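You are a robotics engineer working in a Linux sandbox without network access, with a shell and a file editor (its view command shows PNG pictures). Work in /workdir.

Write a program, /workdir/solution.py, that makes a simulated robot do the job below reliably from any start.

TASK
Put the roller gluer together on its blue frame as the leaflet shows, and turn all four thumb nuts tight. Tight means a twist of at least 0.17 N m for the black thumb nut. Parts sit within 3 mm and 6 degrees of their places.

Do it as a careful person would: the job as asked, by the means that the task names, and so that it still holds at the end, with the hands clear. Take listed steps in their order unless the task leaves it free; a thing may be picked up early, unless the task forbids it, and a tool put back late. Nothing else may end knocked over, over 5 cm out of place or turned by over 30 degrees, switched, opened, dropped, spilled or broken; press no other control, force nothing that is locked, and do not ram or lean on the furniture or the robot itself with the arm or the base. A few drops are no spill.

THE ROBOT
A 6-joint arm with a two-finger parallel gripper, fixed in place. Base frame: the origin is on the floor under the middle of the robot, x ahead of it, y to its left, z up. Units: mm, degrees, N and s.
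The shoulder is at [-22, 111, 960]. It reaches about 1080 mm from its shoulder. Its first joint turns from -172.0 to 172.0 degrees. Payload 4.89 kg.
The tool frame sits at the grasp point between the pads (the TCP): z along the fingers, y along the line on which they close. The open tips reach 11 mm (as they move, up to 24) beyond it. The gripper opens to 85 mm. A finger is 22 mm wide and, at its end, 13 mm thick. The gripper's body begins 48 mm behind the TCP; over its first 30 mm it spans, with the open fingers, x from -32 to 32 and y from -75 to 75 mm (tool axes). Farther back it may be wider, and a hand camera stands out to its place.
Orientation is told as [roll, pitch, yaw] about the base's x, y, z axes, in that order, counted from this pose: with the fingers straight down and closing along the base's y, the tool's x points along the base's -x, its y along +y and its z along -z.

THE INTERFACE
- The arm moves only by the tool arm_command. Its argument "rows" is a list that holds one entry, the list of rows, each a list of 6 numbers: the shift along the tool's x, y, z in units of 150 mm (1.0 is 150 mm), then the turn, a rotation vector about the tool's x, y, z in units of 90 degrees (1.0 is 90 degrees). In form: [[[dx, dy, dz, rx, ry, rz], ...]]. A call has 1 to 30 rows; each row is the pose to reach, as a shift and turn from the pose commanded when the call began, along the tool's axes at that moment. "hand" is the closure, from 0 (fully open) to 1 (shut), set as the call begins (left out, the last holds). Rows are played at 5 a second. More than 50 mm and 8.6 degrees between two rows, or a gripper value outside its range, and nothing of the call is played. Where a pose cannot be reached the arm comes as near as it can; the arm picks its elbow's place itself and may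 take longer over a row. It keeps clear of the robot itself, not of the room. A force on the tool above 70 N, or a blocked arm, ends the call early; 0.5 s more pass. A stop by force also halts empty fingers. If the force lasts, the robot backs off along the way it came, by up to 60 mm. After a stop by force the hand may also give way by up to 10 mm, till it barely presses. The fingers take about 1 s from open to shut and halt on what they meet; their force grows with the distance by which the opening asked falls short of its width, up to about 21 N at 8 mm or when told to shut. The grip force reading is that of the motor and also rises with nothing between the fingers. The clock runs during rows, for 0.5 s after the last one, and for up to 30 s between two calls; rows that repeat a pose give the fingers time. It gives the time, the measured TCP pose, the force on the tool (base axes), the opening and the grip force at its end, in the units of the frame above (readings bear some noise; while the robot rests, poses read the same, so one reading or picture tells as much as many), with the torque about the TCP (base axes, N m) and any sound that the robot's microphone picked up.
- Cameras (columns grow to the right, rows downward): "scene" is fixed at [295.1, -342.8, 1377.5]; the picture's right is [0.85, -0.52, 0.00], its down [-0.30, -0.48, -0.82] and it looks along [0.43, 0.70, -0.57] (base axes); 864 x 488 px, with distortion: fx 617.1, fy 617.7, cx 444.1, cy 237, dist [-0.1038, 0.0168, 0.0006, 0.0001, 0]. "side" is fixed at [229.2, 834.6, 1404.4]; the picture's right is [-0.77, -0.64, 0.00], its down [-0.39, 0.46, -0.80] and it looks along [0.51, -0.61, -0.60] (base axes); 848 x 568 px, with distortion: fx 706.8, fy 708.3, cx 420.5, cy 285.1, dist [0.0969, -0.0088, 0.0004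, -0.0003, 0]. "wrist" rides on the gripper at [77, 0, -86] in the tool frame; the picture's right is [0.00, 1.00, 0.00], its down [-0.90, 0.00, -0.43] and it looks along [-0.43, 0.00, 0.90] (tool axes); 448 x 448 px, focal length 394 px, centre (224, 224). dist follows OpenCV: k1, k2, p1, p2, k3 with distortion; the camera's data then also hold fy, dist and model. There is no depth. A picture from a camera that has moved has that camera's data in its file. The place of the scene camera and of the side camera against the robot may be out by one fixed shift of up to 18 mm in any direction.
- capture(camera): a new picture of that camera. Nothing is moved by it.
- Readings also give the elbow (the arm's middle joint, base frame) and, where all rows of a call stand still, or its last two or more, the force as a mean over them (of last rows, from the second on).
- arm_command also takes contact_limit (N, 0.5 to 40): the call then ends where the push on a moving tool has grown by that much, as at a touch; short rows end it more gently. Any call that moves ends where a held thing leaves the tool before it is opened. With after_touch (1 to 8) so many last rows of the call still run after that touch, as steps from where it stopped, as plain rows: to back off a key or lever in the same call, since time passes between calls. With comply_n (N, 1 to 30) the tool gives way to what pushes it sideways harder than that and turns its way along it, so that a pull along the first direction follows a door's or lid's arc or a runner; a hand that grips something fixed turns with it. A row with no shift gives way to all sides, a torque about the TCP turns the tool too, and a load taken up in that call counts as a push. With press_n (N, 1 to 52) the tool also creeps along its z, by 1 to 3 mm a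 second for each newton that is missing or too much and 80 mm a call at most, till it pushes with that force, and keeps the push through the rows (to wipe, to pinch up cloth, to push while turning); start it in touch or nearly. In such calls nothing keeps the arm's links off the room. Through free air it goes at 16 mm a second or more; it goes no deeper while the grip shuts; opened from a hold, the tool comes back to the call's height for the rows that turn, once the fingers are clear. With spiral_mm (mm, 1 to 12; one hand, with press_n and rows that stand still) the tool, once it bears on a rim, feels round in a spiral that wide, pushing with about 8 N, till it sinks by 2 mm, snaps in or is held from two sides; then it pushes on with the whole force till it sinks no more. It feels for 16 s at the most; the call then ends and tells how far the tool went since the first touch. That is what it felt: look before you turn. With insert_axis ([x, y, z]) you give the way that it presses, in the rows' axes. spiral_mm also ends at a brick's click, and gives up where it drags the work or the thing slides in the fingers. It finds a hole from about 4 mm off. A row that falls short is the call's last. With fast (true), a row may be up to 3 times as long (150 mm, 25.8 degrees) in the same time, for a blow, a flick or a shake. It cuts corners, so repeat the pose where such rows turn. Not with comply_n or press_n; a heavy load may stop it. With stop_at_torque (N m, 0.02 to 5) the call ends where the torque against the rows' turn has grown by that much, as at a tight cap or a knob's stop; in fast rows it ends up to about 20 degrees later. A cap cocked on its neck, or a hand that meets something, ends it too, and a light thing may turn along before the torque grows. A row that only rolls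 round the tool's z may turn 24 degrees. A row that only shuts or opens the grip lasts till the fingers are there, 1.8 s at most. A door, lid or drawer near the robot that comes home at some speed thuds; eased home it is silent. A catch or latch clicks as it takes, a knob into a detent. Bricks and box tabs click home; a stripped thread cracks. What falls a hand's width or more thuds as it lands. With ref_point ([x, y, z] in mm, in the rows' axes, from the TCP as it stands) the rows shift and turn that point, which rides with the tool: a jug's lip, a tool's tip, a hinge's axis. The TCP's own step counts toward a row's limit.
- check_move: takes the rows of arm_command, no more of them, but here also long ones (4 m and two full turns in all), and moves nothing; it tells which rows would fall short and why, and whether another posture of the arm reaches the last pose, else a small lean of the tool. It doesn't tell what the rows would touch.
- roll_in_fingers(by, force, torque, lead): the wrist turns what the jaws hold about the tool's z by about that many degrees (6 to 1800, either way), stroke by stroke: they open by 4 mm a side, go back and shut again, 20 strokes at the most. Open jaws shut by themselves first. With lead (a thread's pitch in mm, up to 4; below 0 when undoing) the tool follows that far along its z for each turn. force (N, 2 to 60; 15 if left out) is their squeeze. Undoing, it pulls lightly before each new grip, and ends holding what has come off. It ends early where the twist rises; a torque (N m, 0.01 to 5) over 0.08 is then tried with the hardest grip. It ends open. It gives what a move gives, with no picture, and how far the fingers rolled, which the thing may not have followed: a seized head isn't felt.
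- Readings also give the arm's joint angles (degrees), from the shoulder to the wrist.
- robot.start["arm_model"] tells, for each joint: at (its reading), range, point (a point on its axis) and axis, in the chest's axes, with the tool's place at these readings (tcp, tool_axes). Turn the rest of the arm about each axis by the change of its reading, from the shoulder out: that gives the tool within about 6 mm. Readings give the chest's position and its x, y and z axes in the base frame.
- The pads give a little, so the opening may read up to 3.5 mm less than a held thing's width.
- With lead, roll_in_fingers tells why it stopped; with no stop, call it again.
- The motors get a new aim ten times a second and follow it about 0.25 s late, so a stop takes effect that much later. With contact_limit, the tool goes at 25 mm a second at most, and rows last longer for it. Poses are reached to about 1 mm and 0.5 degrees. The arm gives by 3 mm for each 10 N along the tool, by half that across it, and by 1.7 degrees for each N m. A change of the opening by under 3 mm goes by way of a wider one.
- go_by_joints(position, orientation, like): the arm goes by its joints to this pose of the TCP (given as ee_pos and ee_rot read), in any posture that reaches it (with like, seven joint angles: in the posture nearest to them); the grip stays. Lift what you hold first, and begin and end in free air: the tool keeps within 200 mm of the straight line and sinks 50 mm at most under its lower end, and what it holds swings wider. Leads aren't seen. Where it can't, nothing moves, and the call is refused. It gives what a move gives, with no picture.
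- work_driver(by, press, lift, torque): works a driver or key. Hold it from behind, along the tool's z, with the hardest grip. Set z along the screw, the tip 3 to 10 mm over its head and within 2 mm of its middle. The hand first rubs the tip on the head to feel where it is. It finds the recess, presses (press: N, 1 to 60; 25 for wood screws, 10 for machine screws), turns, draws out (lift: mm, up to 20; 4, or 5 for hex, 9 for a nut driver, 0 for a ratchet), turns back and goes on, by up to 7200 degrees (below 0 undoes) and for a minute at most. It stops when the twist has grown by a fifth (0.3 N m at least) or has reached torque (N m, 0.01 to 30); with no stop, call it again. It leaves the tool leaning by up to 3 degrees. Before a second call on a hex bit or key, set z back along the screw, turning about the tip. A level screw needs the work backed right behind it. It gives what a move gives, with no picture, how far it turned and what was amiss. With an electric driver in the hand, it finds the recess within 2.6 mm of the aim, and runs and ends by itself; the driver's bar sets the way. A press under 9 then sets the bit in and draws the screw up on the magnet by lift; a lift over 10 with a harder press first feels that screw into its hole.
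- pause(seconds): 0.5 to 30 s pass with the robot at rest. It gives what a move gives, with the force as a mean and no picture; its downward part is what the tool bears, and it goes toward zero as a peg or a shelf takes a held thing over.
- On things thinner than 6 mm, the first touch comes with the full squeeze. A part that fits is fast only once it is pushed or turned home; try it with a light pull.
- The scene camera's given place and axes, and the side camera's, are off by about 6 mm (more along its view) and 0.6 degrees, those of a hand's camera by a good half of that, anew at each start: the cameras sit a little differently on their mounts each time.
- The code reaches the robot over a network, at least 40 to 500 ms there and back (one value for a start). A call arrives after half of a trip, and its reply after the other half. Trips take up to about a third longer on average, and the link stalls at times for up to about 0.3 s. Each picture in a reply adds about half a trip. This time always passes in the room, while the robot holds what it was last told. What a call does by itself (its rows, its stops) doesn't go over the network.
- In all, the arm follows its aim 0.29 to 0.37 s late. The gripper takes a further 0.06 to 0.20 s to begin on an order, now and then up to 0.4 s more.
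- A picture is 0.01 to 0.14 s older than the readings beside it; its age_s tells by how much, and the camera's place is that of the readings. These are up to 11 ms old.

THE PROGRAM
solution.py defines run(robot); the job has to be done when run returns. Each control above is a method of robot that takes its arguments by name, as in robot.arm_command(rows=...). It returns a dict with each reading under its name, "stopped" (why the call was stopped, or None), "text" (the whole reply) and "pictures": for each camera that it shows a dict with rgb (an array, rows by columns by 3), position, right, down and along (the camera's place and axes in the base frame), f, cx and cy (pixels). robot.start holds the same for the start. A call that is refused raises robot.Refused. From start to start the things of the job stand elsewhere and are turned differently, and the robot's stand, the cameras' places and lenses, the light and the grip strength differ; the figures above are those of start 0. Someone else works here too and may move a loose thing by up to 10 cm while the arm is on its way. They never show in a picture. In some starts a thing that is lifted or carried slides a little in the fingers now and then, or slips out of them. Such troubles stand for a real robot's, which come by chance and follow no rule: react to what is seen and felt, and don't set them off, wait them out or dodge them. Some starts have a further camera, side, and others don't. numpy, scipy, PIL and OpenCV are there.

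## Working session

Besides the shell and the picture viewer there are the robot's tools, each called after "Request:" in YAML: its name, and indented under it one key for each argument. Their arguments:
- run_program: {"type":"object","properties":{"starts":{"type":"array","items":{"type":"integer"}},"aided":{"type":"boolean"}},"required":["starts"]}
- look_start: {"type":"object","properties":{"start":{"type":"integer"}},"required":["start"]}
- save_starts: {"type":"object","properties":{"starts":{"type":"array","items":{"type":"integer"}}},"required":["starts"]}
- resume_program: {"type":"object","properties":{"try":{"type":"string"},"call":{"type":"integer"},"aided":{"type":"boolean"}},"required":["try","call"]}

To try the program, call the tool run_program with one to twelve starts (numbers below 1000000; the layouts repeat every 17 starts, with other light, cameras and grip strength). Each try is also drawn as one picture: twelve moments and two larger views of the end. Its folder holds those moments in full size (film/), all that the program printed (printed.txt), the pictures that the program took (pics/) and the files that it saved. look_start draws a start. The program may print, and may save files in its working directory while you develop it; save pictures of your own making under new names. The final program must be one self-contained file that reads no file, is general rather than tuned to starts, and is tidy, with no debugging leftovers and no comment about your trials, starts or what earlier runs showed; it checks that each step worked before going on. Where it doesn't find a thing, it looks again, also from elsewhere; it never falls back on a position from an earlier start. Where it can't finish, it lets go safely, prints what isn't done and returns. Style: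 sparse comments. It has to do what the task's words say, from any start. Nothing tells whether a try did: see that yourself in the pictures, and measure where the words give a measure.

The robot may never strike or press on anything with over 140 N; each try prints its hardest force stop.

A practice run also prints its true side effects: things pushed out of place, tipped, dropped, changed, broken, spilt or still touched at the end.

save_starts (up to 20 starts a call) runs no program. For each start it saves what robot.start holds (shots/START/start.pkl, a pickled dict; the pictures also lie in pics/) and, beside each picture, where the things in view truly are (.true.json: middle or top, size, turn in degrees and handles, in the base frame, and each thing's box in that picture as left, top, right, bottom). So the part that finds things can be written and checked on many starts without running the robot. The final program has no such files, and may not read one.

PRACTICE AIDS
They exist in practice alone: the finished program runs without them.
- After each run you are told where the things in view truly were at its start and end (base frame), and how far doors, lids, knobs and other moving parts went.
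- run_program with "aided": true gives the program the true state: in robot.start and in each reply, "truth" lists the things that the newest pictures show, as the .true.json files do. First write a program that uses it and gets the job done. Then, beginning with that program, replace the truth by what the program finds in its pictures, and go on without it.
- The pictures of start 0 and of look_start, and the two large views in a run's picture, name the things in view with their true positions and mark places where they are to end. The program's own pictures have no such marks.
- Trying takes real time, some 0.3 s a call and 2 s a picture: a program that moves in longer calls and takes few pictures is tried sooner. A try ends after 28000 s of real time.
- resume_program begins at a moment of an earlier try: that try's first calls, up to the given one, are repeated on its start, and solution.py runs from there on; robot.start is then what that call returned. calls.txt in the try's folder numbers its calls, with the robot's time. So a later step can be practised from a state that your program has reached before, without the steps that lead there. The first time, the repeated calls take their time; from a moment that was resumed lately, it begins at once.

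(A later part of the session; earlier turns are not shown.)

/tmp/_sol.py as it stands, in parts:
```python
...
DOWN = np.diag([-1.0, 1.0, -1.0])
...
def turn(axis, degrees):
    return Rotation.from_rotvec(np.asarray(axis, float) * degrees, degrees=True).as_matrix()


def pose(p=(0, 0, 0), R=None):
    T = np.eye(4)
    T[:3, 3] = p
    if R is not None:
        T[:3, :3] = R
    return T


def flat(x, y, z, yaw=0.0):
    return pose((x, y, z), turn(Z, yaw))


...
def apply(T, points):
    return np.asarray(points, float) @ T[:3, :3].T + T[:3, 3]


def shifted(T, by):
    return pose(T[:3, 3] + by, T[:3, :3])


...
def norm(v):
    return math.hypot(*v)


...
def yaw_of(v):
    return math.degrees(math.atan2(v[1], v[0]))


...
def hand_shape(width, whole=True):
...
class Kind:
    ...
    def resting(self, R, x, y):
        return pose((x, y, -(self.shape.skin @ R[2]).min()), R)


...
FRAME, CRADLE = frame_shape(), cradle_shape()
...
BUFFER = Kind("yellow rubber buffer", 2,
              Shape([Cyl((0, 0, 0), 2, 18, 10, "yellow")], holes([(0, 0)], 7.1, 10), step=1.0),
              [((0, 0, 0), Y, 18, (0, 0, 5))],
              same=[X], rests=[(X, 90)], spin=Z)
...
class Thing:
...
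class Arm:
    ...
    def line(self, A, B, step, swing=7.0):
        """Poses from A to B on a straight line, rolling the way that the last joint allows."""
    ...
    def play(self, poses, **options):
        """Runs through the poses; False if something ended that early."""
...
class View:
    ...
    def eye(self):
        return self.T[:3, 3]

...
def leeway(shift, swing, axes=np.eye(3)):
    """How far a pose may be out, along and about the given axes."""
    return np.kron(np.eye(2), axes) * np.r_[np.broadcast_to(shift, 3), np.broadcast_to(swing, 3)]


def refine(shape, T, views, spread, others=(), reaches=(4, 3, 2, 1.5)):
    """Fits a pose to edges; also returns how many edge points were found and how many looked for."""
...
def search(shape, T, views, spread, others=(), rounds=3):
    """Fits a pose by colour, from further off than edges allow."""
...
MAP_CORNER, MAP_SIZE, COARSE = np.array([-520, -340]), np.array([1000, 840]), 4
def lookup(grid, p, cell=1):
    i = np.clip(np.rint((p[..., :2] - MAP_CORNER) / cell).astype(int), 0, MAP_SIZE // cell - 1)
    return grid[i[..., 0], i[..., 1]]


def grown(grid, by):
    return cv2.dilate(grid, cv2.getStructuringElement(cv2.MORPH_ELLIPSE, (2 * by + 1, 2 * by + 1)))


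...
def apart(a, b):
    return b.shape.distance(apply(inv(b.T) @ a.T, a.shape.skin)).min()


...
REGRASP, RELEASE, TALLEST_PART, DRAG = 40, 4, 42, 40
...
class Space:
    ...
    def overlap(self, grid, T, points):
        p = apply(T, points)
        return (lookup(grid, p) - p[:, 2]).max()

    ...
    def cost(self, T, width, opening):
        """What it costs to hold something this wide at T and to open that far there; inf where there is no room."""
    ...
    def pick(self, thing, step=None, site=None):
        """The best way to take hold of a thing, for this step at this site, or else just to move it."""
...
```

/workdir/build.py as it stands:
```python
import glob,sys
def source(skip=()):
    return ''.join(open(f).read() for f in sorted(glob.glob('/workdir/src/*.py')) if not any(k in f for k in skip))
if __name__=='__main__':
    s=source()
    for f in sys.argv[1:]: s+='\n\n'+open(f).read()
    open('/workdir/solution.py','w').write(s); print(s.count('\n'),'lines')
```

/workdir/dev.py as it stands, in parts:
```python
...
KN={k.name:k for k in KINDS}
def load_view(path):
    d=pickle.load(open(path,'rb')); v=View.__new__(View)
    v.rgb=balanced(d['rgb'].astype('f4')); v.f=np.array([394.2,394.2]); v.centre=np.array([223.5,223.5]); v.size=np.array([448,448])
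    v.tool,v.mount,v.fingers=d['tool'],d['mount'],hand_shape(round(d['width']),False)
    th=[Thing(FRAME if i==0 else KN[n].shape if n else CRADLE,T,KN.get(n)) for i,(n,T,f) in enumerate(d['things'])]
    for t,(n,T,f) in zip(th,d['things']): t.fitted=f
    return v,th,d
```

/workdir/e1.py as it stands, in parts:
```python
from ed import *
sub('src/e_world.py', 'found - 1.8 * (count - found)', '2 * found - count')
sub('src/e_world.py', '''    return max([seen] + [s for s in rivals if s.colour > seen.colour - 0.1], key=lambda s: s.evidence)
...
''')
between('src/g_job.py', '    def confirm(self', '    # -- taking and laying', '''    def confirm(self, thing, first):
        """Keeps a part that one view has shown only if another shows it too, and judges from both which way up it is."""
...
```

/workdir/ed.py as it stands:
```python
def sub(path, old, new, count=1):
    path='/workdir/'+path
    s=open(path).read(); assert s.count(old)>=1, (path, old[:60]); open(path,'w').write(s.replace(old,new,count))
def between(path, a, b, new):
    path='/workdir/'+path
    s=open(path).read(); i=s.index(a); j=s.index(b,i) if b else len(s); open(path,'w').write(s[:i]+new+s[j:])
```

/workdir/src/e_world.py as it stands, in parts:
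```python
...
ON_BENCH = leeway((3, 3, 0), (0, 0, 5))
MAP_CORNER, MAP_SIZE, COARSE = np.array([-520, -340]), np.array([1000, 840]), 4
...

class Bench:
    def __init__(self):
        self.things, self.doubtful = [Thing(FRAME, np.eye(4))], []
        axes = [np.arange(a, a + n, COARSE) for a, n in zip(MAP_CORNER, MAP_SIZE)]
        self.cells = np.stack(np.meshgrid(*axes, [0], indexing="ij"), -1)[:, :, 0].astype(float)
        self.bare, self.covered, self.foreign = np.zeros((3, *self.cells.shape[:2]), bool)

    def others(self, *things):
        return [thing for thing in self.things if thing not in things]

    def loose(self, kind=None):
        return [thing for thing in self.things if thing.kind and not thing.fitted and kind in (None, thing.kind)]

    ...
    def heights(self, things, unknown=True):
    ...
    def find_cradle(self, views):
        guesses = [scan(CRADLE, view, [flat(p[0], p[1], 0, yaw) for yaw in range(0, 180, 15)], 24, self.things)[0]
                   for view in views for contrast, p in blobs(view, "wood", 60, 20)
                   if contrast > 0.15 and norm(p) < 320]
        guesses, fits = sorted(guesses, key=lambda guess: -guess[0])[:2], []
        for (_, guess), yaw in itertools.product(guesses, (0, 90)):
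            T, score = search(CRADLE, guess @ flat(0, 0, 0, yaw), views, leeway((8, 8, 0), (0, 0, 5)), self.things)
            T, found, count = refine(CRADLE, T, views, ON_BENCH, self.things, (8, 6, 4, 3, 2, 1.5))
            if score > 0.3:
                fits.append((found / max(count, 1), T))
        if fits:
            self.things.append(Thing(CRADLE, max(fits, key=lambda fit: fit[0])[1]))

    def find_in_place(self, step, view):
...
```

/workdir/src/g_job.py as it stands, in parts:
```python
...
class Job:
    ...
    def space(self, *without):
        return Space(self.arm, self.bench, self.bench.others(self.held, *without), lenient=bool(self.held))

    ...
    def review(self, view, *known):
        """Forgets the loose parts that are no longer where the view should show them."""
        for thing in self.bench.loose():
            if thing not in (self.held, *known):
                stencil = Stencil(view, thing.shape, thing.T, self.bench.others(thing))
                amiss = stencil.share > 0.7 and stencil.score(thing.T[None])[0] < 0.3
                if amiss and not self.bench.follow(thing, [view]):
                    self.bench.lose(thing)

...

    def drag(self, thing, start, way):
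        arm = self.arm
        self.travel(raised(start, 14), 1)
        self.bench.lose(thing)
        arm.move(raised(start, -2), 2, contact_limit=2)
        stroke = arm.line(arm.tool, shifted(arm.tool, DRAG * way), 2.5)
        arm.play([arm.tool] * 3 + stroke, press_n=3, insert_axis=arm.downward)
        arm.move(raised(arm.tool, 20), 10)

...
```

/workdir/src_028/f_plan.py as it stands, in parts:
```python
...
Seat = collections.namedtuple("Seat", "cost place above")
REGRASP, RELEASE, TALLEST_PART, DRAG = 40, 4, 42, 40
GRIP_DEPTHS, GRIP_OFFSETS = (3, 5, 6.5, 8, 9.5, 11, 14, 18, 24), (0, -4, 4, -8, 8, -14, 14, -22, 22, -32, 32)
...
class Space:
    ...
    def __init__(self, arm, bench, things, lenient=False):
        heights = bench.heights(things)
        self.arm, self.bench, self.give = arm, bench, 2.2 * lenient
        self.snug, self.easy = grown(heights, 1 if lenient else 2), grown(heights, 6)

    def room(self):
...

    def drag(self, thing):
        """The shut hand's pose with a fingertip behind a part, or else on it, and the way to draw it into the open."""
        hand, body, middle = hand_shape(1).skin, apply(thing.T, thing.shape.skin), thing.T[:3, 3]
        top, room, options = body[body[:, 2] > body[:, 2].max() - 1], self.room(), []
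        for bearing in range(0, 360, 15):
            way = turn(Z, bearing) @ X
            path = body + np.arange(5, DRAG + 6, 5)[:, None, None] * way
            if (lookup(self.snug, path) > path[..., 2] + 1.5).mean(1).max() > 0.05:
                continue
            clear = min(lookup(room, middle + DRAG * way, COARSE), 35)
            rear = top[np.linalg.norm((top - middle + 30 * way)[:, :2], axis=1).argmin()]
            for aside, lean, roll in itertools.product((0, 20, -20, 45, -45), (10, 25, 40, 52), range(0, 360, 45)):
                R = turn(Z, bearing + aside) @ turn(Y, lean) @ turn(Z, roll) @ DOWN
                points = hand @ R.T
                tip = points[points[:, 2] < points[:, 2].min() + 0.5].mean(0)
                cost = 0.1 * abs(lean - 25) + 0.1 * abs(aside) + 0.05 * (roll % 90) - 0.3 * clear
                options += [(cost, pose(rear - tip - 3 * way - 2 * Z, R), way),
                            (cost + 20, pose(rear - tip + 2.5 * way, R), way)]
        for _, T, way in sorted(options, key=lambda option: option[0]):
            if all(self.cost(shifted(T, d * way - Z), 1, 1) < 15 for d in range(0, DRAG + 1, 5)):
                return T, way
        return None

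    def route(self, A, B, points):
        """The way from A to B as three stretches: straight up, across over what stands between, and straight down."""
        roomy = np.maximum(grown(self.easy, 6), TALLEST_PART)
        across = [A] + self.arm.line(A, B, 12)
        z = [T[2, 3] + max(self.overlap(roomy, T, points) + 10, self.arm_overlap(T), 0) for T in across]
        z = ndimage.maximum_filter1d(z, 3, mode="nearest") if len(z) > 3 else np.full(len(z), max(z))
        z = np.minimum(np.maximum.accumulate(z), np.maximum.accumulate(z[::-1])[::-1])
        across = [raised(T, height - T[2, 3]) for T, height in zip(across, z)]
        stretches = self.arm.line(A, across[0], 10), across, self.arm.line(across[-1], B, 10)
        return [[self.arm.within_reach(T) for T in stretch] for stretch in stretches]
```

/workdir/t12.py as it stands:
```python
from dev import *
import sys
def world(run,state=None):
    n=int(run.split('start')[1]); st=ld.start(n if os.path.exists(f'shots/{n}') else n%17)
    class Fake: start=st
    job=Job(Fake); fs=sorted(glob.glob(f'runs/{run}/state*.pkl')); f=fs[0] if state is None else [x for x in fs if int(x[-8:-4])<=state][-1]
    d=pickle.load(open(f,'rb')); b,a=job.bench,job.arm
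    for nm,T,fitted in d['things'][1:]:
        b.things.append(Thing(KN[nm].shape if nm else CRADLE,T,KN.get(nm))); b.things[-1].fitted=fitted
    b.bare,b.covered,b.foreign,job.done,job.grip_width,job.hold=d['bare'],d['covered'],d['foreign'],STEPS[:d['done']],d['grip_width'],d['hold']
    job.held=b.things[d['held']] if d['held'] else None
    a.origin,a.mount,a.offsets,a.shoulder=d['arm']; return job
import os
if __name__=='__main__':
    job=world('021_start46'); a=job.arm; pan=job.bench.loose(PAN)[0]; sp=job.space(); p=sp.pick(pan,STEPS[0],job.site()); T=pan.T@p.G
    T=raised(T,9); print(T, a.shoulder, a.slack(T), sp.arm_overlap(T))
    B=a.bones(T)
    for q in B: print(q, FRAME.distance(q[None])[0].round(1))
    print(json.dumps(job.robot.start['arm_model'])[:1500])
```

```bash
cd /workdir && cat > e2.py <<'EOF'
from ed import *
sub('src/e_world.py','''        guesses, fits = sorted(guesses, key=lambda guess: -guess[0])[:2], []
        for (_, guess), yaw in itertools.product(guesses, (0, 90)):
            T, score = search(CRADLE, guess @ flat(0, 0, 0, yaw), views, leeway((8, 8, 0), (0, 0, 5)), self.things)
            T, found, count = refine(CRADLE, T, views, ON_BENCH, self.things, (8, 6, 4, 3, 2, 1.5))
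            if score > 0.3:
                fits.append((found / max(count, 1), T))
        if fits:
            self.things.append(Thing(CRADLE, max(fits, key=lambda fit: fit[0])[1]))
''','''        fits = [fit_cradle(guess @ flat(0, 0, 0, yaw), views, self.things)
                for _, guess in sorted(guesses, key=lambda guess: -guess[0])[:2] for yaw in (0, 90)]
        share, T = max(fits, key=lambda fit: fit[0], default=(0, None))
        if share:
            self.things.append(Thing(CRADLE, T))

    def follow_cradle(self, view):
        """The rollers' cradle stands loose, and what falls against it may move it."""
        for cradle in [thing for thing in self.things if thing.shape is CRADLE]:
            others = self.others(cradle)
            _, found, count = refine(CRADLE, cradle.T, [view], leeway((0.3, 0.3, 0), 0), others, (1.5,))
            if count > 120 and found < 0.7 * count:
                share, T = fit_cradle(cradle.T, [view], others)
                if share > 0.85:
                    cradle.T = T
''')
sub('src/e_world.py','''class Bench:
''','''def fit_cradle(T, views, others):
    """The share of the cradle's edges that are found near this pose, and the pose that they give."""
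    T, score = search(CRADLE, T, views, leeway((8, 8, 0), (0, 0, 5)), others)
    T, found, count = refine(CRADLE, T, views, ON_BENCH, others, (8, 6, 4, 3, 2, 1.5))
    return (score > 0.3) * found / max(count, 1), T


class Bench:
''')
sub('src/g_job.py','''        for thing in self.bench.loose():
            if thing not in (self.held, *known):''','''        self.bench.follow_cradle(view)
        for thing in self.bench.loose():
            if thing not in (self.held, *known):''')
EOF
python e2.py; export OMP_NUM_THREADS=1; grep -n "drag\|found\|DROP" runs/030_start203/log.txt | tail -12 | cut -c1-200
cat > t38.py <<'EOF'
from t12 import *
from PIL import Image
job=world('030_start203',9999); B=job.bench
fs=sorted(glob.glob('runs/030_start203/v*_*.pkl')); v,th,d=load_view(fs[-1]); B.things=th
print(fs[-1]); 
for t in th[1:]:
    if not t.fitted: print(t.kind and t.kind.name,t.T[:3,3].round(1),yaw_of(t.T[:3,0]))
b=[t for t in B.loose(BUFFER)]
b=min(b,key=lambda t:norm(t.T[:3,3]-(-32,65,5)))
print('pick',job.space().pick(b),'drag',job.space(b).drag(b))
H=B.heights(B.things); c=-MAP_CORNER
im=H[c[0]-200:c[0]+200,c[1]-150:c[1]+250].T[::-1]
Image.fromarray(cv2.resize(cv2.applyColorMap(np.clip(im*2,0,255).astype('u1'),cv2.COLORMAP_JET)[...,::-1],None,fx=1.5,fy=1.5)).save('m_a.png')
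print(job.arm.shoulder)
EOF
python t38.py
```

```text
61:[75 410s] DROP brass glue roller [  5.54  -0.41 145.91]
191:[190 746s]    found True <silver bridge plate [234.8 175.   13. ]> up[ 0. -0.  1.]
220:[210 796s] DROP yellow rubber buffer [-102.26   44.84  106.4 ]
227:[218 817s]    found True <yellow rubber buffer [-16.8  69.    8.9]> up[-1. -0. -0.]
237:[220 831s] drag <yellow rubber buffer [-16.9  68.7   9. ]> . .
243:[229 856s]    found True <yellow rubber buffer [-32.3  64.6   5. ]> up[ 0. -0.  1.]
253:[231 864s] drag <yellow rubber buffer [-31.8  64.6   5. ]> . .
259:[239 897s]    found True <yellow rubber buffer [ 1.8 54.3  5. ]> up[-0. -0.  1.]
runs/030_start203/v056_seek.pkl
None [-29.9 134.9   0. ] 0.07378879272168225
purple guide bar [-201.3  216.2    7. ] 53.00498851427462
yellow rubber buffer [164.    8.9   5. ] -0.11240438099412926
cream feed plate [100.8 127.7   5. ] 17.185303205811117
black thumb nut [-53.6 -83.6   8. ] -6.041180782606214
black thumb nut [-126.6  -92.     8. ] -2.9687414520304105
black thumb nut [  88.4 -152.     8. ] -4.88665652000636
black thumb nut [ 160.3 -156.6    8. ] -7.791697490733137
yellow rubber buffer [ 1.8 54.3  5. ] 175.13913633898875
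pick None drag None
[ 154.93 -614.63  219.57]
```

View /workdir/m_a.png

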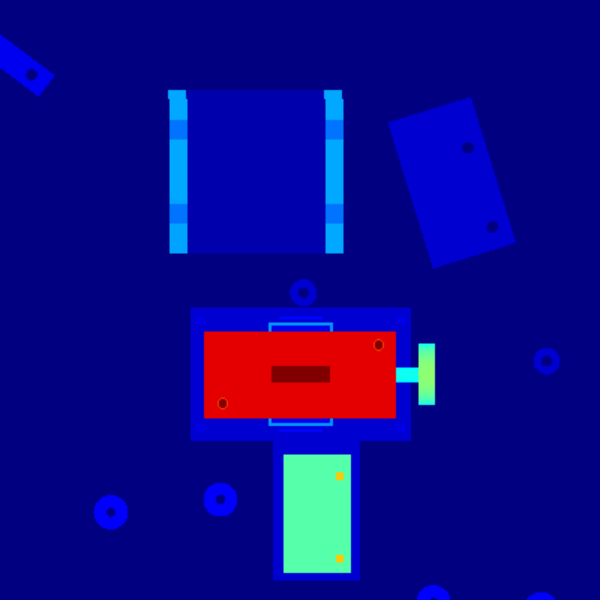

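```bash
cd /workdir && export OMP_NUM_THREADS=1; cat > t39.py <<'EOF'
# coverage of the bench round the assembled frame: can a small part be picked or drawn out?
from t12 import *
job=world(sys.argv[1],9999); B=job.bench; k=KN[sys.argv[2]]; R=k.rests[int(sys.argv[3])]
keep=[t for t in B.things if t.fitted or not t.kind]
for y in eval(sys.argv[4]):
    row=''
    for x in eval(sys.argv[5]):
        th=Thing(k.shape,k.resting(R,x,y),k); B.things=keep+[th]
        if min(apart(th,o) for o in keep)<-0.3: row+='#'; continue
        sp=job.space(); p=sp.pick(th)
        if p and p.cost<40: row+='.'; continue
        t0=time.time(); d=job.space(th).drag(th)
        row+=('d' if d else 'p' if p else 'X')
    print(f'{y:5d}',row,flush=True)
EOF
time python t39.py 030_start203 'yellow rubber buffer' 0 '(72,63,54)' 'range(-90,91,15)'; sed -i 's/itertools.product((0, 20, -20, 45, -45), (10, 25, 40, 52)/itertools.product((0, 20, -20, 45, -45, 90, -90), (10, 25, 40, 52)/' src/f_plan.py;  time python t39.py 030_start203 'yellow rubber buffer' 0 '(72,63,54)' 'range(-90,91,15)'
```

```text
   72 .#######.....
   63 ..d...dd.....
   54 ....XXXXddd..
   72 .#######.....
   63 ..d...dd.....
   54 ....dXXXddd..
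real	0m29.979s
user	0m28.975s
sys	0m0.888s

real	0m31.898s
user	0m30.997s
sys	0m0.876s
```

```bash
cd /workdir && export OMP_NUM_THREADS=1; cat > t40.py <<'EOF'
from t12 import *
job=world('030_start203',9999); B=job.bench; k=BUFFER
keep=[t for t in B.things if t.fitted or not t.kind]
th=Thing(k.shape,k.resting(np.eye(3),0,54),k); B.things=keep+[th]; self=job.space(th); thing=th
hand, body, middle = hand_shape(1).skin, apply(thing.T, thing.shape.skin), thing.T[:3, 3]
top = body[body[:, 2] > body[:, 2].max() - 1]
for bearing in range(0, 360, 15):
    way = turn(Z, bearing) @ X
    path = body + np.arange(5, DRAG + 6, 5)[:, None, None] * way
    f=(lookup(self.snug, path) > path[..., 2] + 1.5).mean(1).max()
    if f>0.15: continue
    rear = top[np.linalg.norm((top - middle + 30 * way)[:, :2], axis=1).argmin()]
    res=[]
    for aside, lean, roll in itertools.product((0, 20, -20, 45, -45,70,-70,90,-90), (0,10,18, 25, 40, 52), range(0, 360, 45)):
        R = turn(Z, bearing + aside) @ turn(Y, lean) @ turn(Z, roll) @ DOWN
        points = hand @ R.T
        tip = points[points[:, 2] < points[:, 2].min() + 0.5].mean(0)
        for nm,T in (('behind',pose(rear - tip - 3 * way - 2 * Z, R)),('on',pose(rear - tip + 2.5 * way, R))):
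            c=[self.cost(shifted(T, d * way - Z), 1, 1) for d in range(0, DRAG + 1, 5)]
            n=next((i for i,x in enumerate(c) if x>=15),9)
            res.append((n,nm,aside,lean,roll,round(max(self.overlap(self.snug,shifted(T,-Z),hand),-9),1)))
    print(bearing,round(f,2),sorted(res,reverse=True)[:4])
EOF
python t40.py
```

```text
0 0.11 [(0, 'on', 90, 52, 315, np.float64(4.1)), (0, 'on', 90, 52, 270, np.float64(106.4)), (0, 'on', 90, 52, 225, np.float64(21.6)), (0, 'on', 90, 52, 180, np.float64(89.0))]
15 0.04 [(0, 'on', 90, 52, 315, np.float64(7.8)), (0, 'on', 90, 52, 270, np.float64(109.0)), (0, 'on', 90, 52, 225, np.float64(8.3)), (0, 'on', 90, 52, 180, np.float64(91.4))]
30 0.05 [(0, 'on', 90, 52, 315, np.float64(12.1)), (0, 'on', 90, 52, 270, np.float64(109.8)), (0, 'on', 90, 52, 225, np.float64(90.4)), (0, 'on', 90, 52, 180, np.float64(88.7))]
165 0.04 [(0, 'on', 90, 52, 315, np.float64(111.4)), (0, 'on', 90, 52, 270, np.float64(106.3)), (0, 'on', 90, 52, 225, np.float64(106.2)), (0, 'on', 90, 52, 180, np.float64(89.9))]
180 0.11 [(9, 'on', -20, 40, 315, np.float64(-3.8)), (7, 'behind', -45, 40, 315, np.float64(-1.8)), (7, 'behind', -45, 40, 135, np.float64(-1.8)), (6, 'on', -45, 40, 315, np.float64(-3.8))]
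```

```bash
cd /workdir && cat > e2.py <<'EOF'
from ed import *
between('src/f_plan.py','    def drag(self, thing):','    def route(self','''    def drag(self, thing):
        """The shut hand's pose with a fingertip behind a part, or else on it, and the stroke that draws it out."""
        hand, body, middle = hand_shape(1).skin, apply(thing.T, thing.shape.skin), thing.T[:3, 3]
        top, room, options = body[body[:, 2] > body[:, 2].max() - 1], self.room(), []
        for bearing, length in itertools.product(range(0, 360, 15), (40, 20)):
            way = turn(Z, bearing) @ X
            path = body + np.arange(5, length + 6, 5)[:, None, None] * way
            if (lookup(self.heights, path) > path[..., 2] + 1.5).mean(1).max() > 0.03:
                continue
            then = self.pick(Thing(thing.shape, shifted(thing.T, length * way), thing.kind))
            clear = min(lookup(room, middle + length * way, COARSE), 35)
            gain = 0.3 * clear + 0.2 * length - 0.5 * (min(then.cost, 60) if then else 80)
            rear = top[np.linalg.norm((top - middle + 30 * way)[:, :2], axis=1).argmin()]
            for aside, lean, roll in itertools.product((0, 20, -20, 45, -45, 90, -90), (10, 25, 40, 52), range(8)):
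                R = turn(Z, bearing + aside) @ turn(Y, lean) @ turn(Z, 45 * roll) @ DOWN
                points = hand @ R.T
                tip = points[points[:, 2] < points[:, 2].min() + 0.5].mean(0)
                cost = 0.1 * abs(lean - 25) + 0.1 * abs(aside) + 2 * (roll % 2) - gain
                options += [(cost, pose(rear - tip - 3 * way - 2 * Z, R), length * way),
                            (cost + 20, pose(rear - tip + 2.5 * way, R), length * way)]
        for _, T, stroke in sorted(options, key=lambda option: option[0]):
            if all(self.cost(shifted(T, t * stroke - Z), 1, 1) < 15 for t in np.linspace(0, 1, 9)):
                return T, stroke
        return None

''')
sub('src/f_plan.py','REGRASP, RELEASE, TALLEST_PART, DRAG = 40, 4, 42, 40','REGRASP, RELEASE, TALLEST_PART = 40, 4, 42')
sub('src/f_plan.py','''        heights = bench.heights(things)
        self.arm, self.bench, self.give = arm, bench, 2.2 * lenient
        self.snug, self.easy = grown(heights, 1 if lenient else 2), grown(heights, 6)
''','''        self.arm, self.bench, self.give, self.heights = arm, bench, 2.2 * lenient, bench.heights(things)
        self.snug, self.easy = grown(self.heights, 1 if lenient else 2), grown(self.heights, 6)
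''')
sub('src/g_job.py','''    def drag(self, thing, start, way):''','''    def drag(self, thing, start, stroke):''')
sub('src/g_job.py','''        stroke = arm.line(arm.tool, shifted(arm.tool, DRAG * way), 2.5)
        arm.play([arm.tool] * 3 + stroke, press_n=3, insert_axis=arm.downward)
''','''        rows = [arm.tool] * 3 + arm.line(arm.tool, shifted(arm.tool, stroke), 2.5)
        arm.play(rows, press_n=3, insert_axis=arm.downward)
''')
EOF
cat ed.py; python e2.py; export OMP_NUM_THREADS=1; grep -n "def route" src/f_plan.py; time python t39.py 030_start203 'yellow rubber buffer' 0 '(63,54)' 'range(-90,91,15)'
```

```text
def sub(path, old, new, count=1):
    path='/workdir/'+path
    s=open(path).read(); assert s.count(old)>=1, (path, old[:60]); open(path,'w').write(s.replace(old,new,count))
def between(path, a, b, new):
    path='/workdir/'+path
    s=open(path).read(); i=s.index(a); j=s.index(b,i) if b else len(s); open(path,'w').write(s[:i]+new+s[j:])
216:    def route(self, A, B, points):
   63 ..d...dd.....
   54 ....ddddddd..
real	1m20.972s
user	1m18.259s
sys	0m2.623s
```

```bash
cd /workdir && export OMP_NUM_THREADS=1; (timeout 560 python t39.py 030_start203 'black thumb nut' 0 '(57,30,0,-30,-57,-80,-110,-150)' '(-100,-86,-60,-45,-32,0,30,52,65,86,100)' > a.log &) ; timeout 560 python t39.py 030_start203 'yellow rubber buffer' 1 '(54,30,0,-30,-54,-80,-110,-147)' '(-100,-84,-60,-45,-29,0,30,50,65,84,100)'; sleep 20; cat a.log
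```

```text
   54 ddddddddddd
   30 dd#######Xd
    0 dd#######XX
  -30 dd#######Xd
  -54 ddddX##Xddd
  -80 ddddd##dddd
 -110 ddddd##dddd
   57 ...........
   30 ..#######X.
    0 ..#######X.
  -30 ..#######X.
  -57 ...dX##Xd..
  -80 .....##....
 -110 .....##....
 -150 ...........
Still running in the background as job /tmp/bash_jobs.1000/23aac0207ecd (pid 3961).
```

```bash
cd /workdir && export OMP_NUM_THREADS=1; awk 'length>120' src/*.py; grep -n "DRAG" src/*.py hook.py; python build.py hook.py && python -m pyflakes solution.py 2>/dev/null | head; timeout 300 python sv2.py 3 2>&1 | tail -4; pgrep -fa "t39"
```

```text
2033 lines
  File "/workdir/sv2.py", line 27, in <module>
    for name in eval(sys.argv[1]):
                ~~~~^^^^^^^^^^^^^
TypeError: 'int' object is not iterable
```

```bash
cd /workdir && export OMP_NUM_THREADS=1; sed -n 20,45p sv2.py; ls cache | head -5
```

```text
        F,su=calibrate(mount,F,V[:5],(8,6,4,3,2)); F,su=calibrate(mount,F,V,(4,3,2,2,1.5,1.5)); pickle.dump((F,mount),open(c,'wb'))
    for v in V: v.tool=inv(F)@v.tool
    return V,flat(0,0,BENCH)@F
def layout(name): return name%17 if isinstance(name,int) else int(name.split('start')[1])%17
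def sets(): return list(range(17))+[os.path.basename(d) for d in sorted(glob.glob('runs/*')) if os.path.exists(d+'/log.txt') and int(os.path.basename(d)[:3])>=19 and os.path.exists(d+'/truth0.pkl')]
if __name__=='__main__':
    import sys
    for name in eval(sys.argv[1]):
        V,F=setup(name); t=time.time(); B=Bench(); B.find_cradle(V); B.stock(V); B.stock(V); t=time.time()-t; msg=[]
        for tr in ld.truth(layout(name)):
            k=KN[tr['name']]; c=apply(inv(F),tr['centre']); cand=B.loose(k)
            if not cand: msg.append('MISSING '+k.name); continue
            th=min(cand,key=lambda x:norm(x.T[:3,3]-c)); e=norm(apply(th.T,(13.5*(k is GLUE_ROLLER),0,0))-c); per=360 if k in(GLUE_ROLLER,FEED) else 180
            ya=0 if k.spin is Z else (yaw_of((F@th.T)[:,0])-tr['yaw']+per/2)%per-per/2
            if e>2.7 or abs(ya)>3: msg.append(f'{k.name} off {e:.1f} yaw {ya:.0f}')
        S=[Sighting(th.kind,th.T,V,ON_BENCH,B.others(th),(1.5,)) for th in B.loose()]
        if len(B.things)==20 and not msg: pickle.dump([(th.kind and th.kind.name,th.T) for th in B.things],open(f'cache/things{layout(name)}.pkl','wb'))
        print(name,len(B.things),msg,[(th.kind.name.split()[-2],np.round([x.colour,x.edges,x.ground],2).tolist()) for x,th in sorted(zip(S,B.loose()),key=lambda a:a[0].merit)[:1]],round(t),flush=True)
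0.pkl
019_start19.pkl
019_start20.pkl
019_start24.pkl
019_start29.pkl
```

```bash
cd /workdir && export OMP_NUM_THREADS=1; timeout 400 python sv2.py '[0,3,7,12,16]' 2>&1 | tail -6
```

```text
0 20 [] [('glue', [0.7, 0.85, 0.73])] 14
3 20 [] [('glue', [0.66, 0.82, 0.78])] 12
7 20 [] [('feed', [0.69, 0.85, 0.88])] 14
12 20 [] [('feed', [0.64, 0.89, 0.83])] 15
16 20 [] [('press', [0.76, 0.87, 0.93])] 14
```

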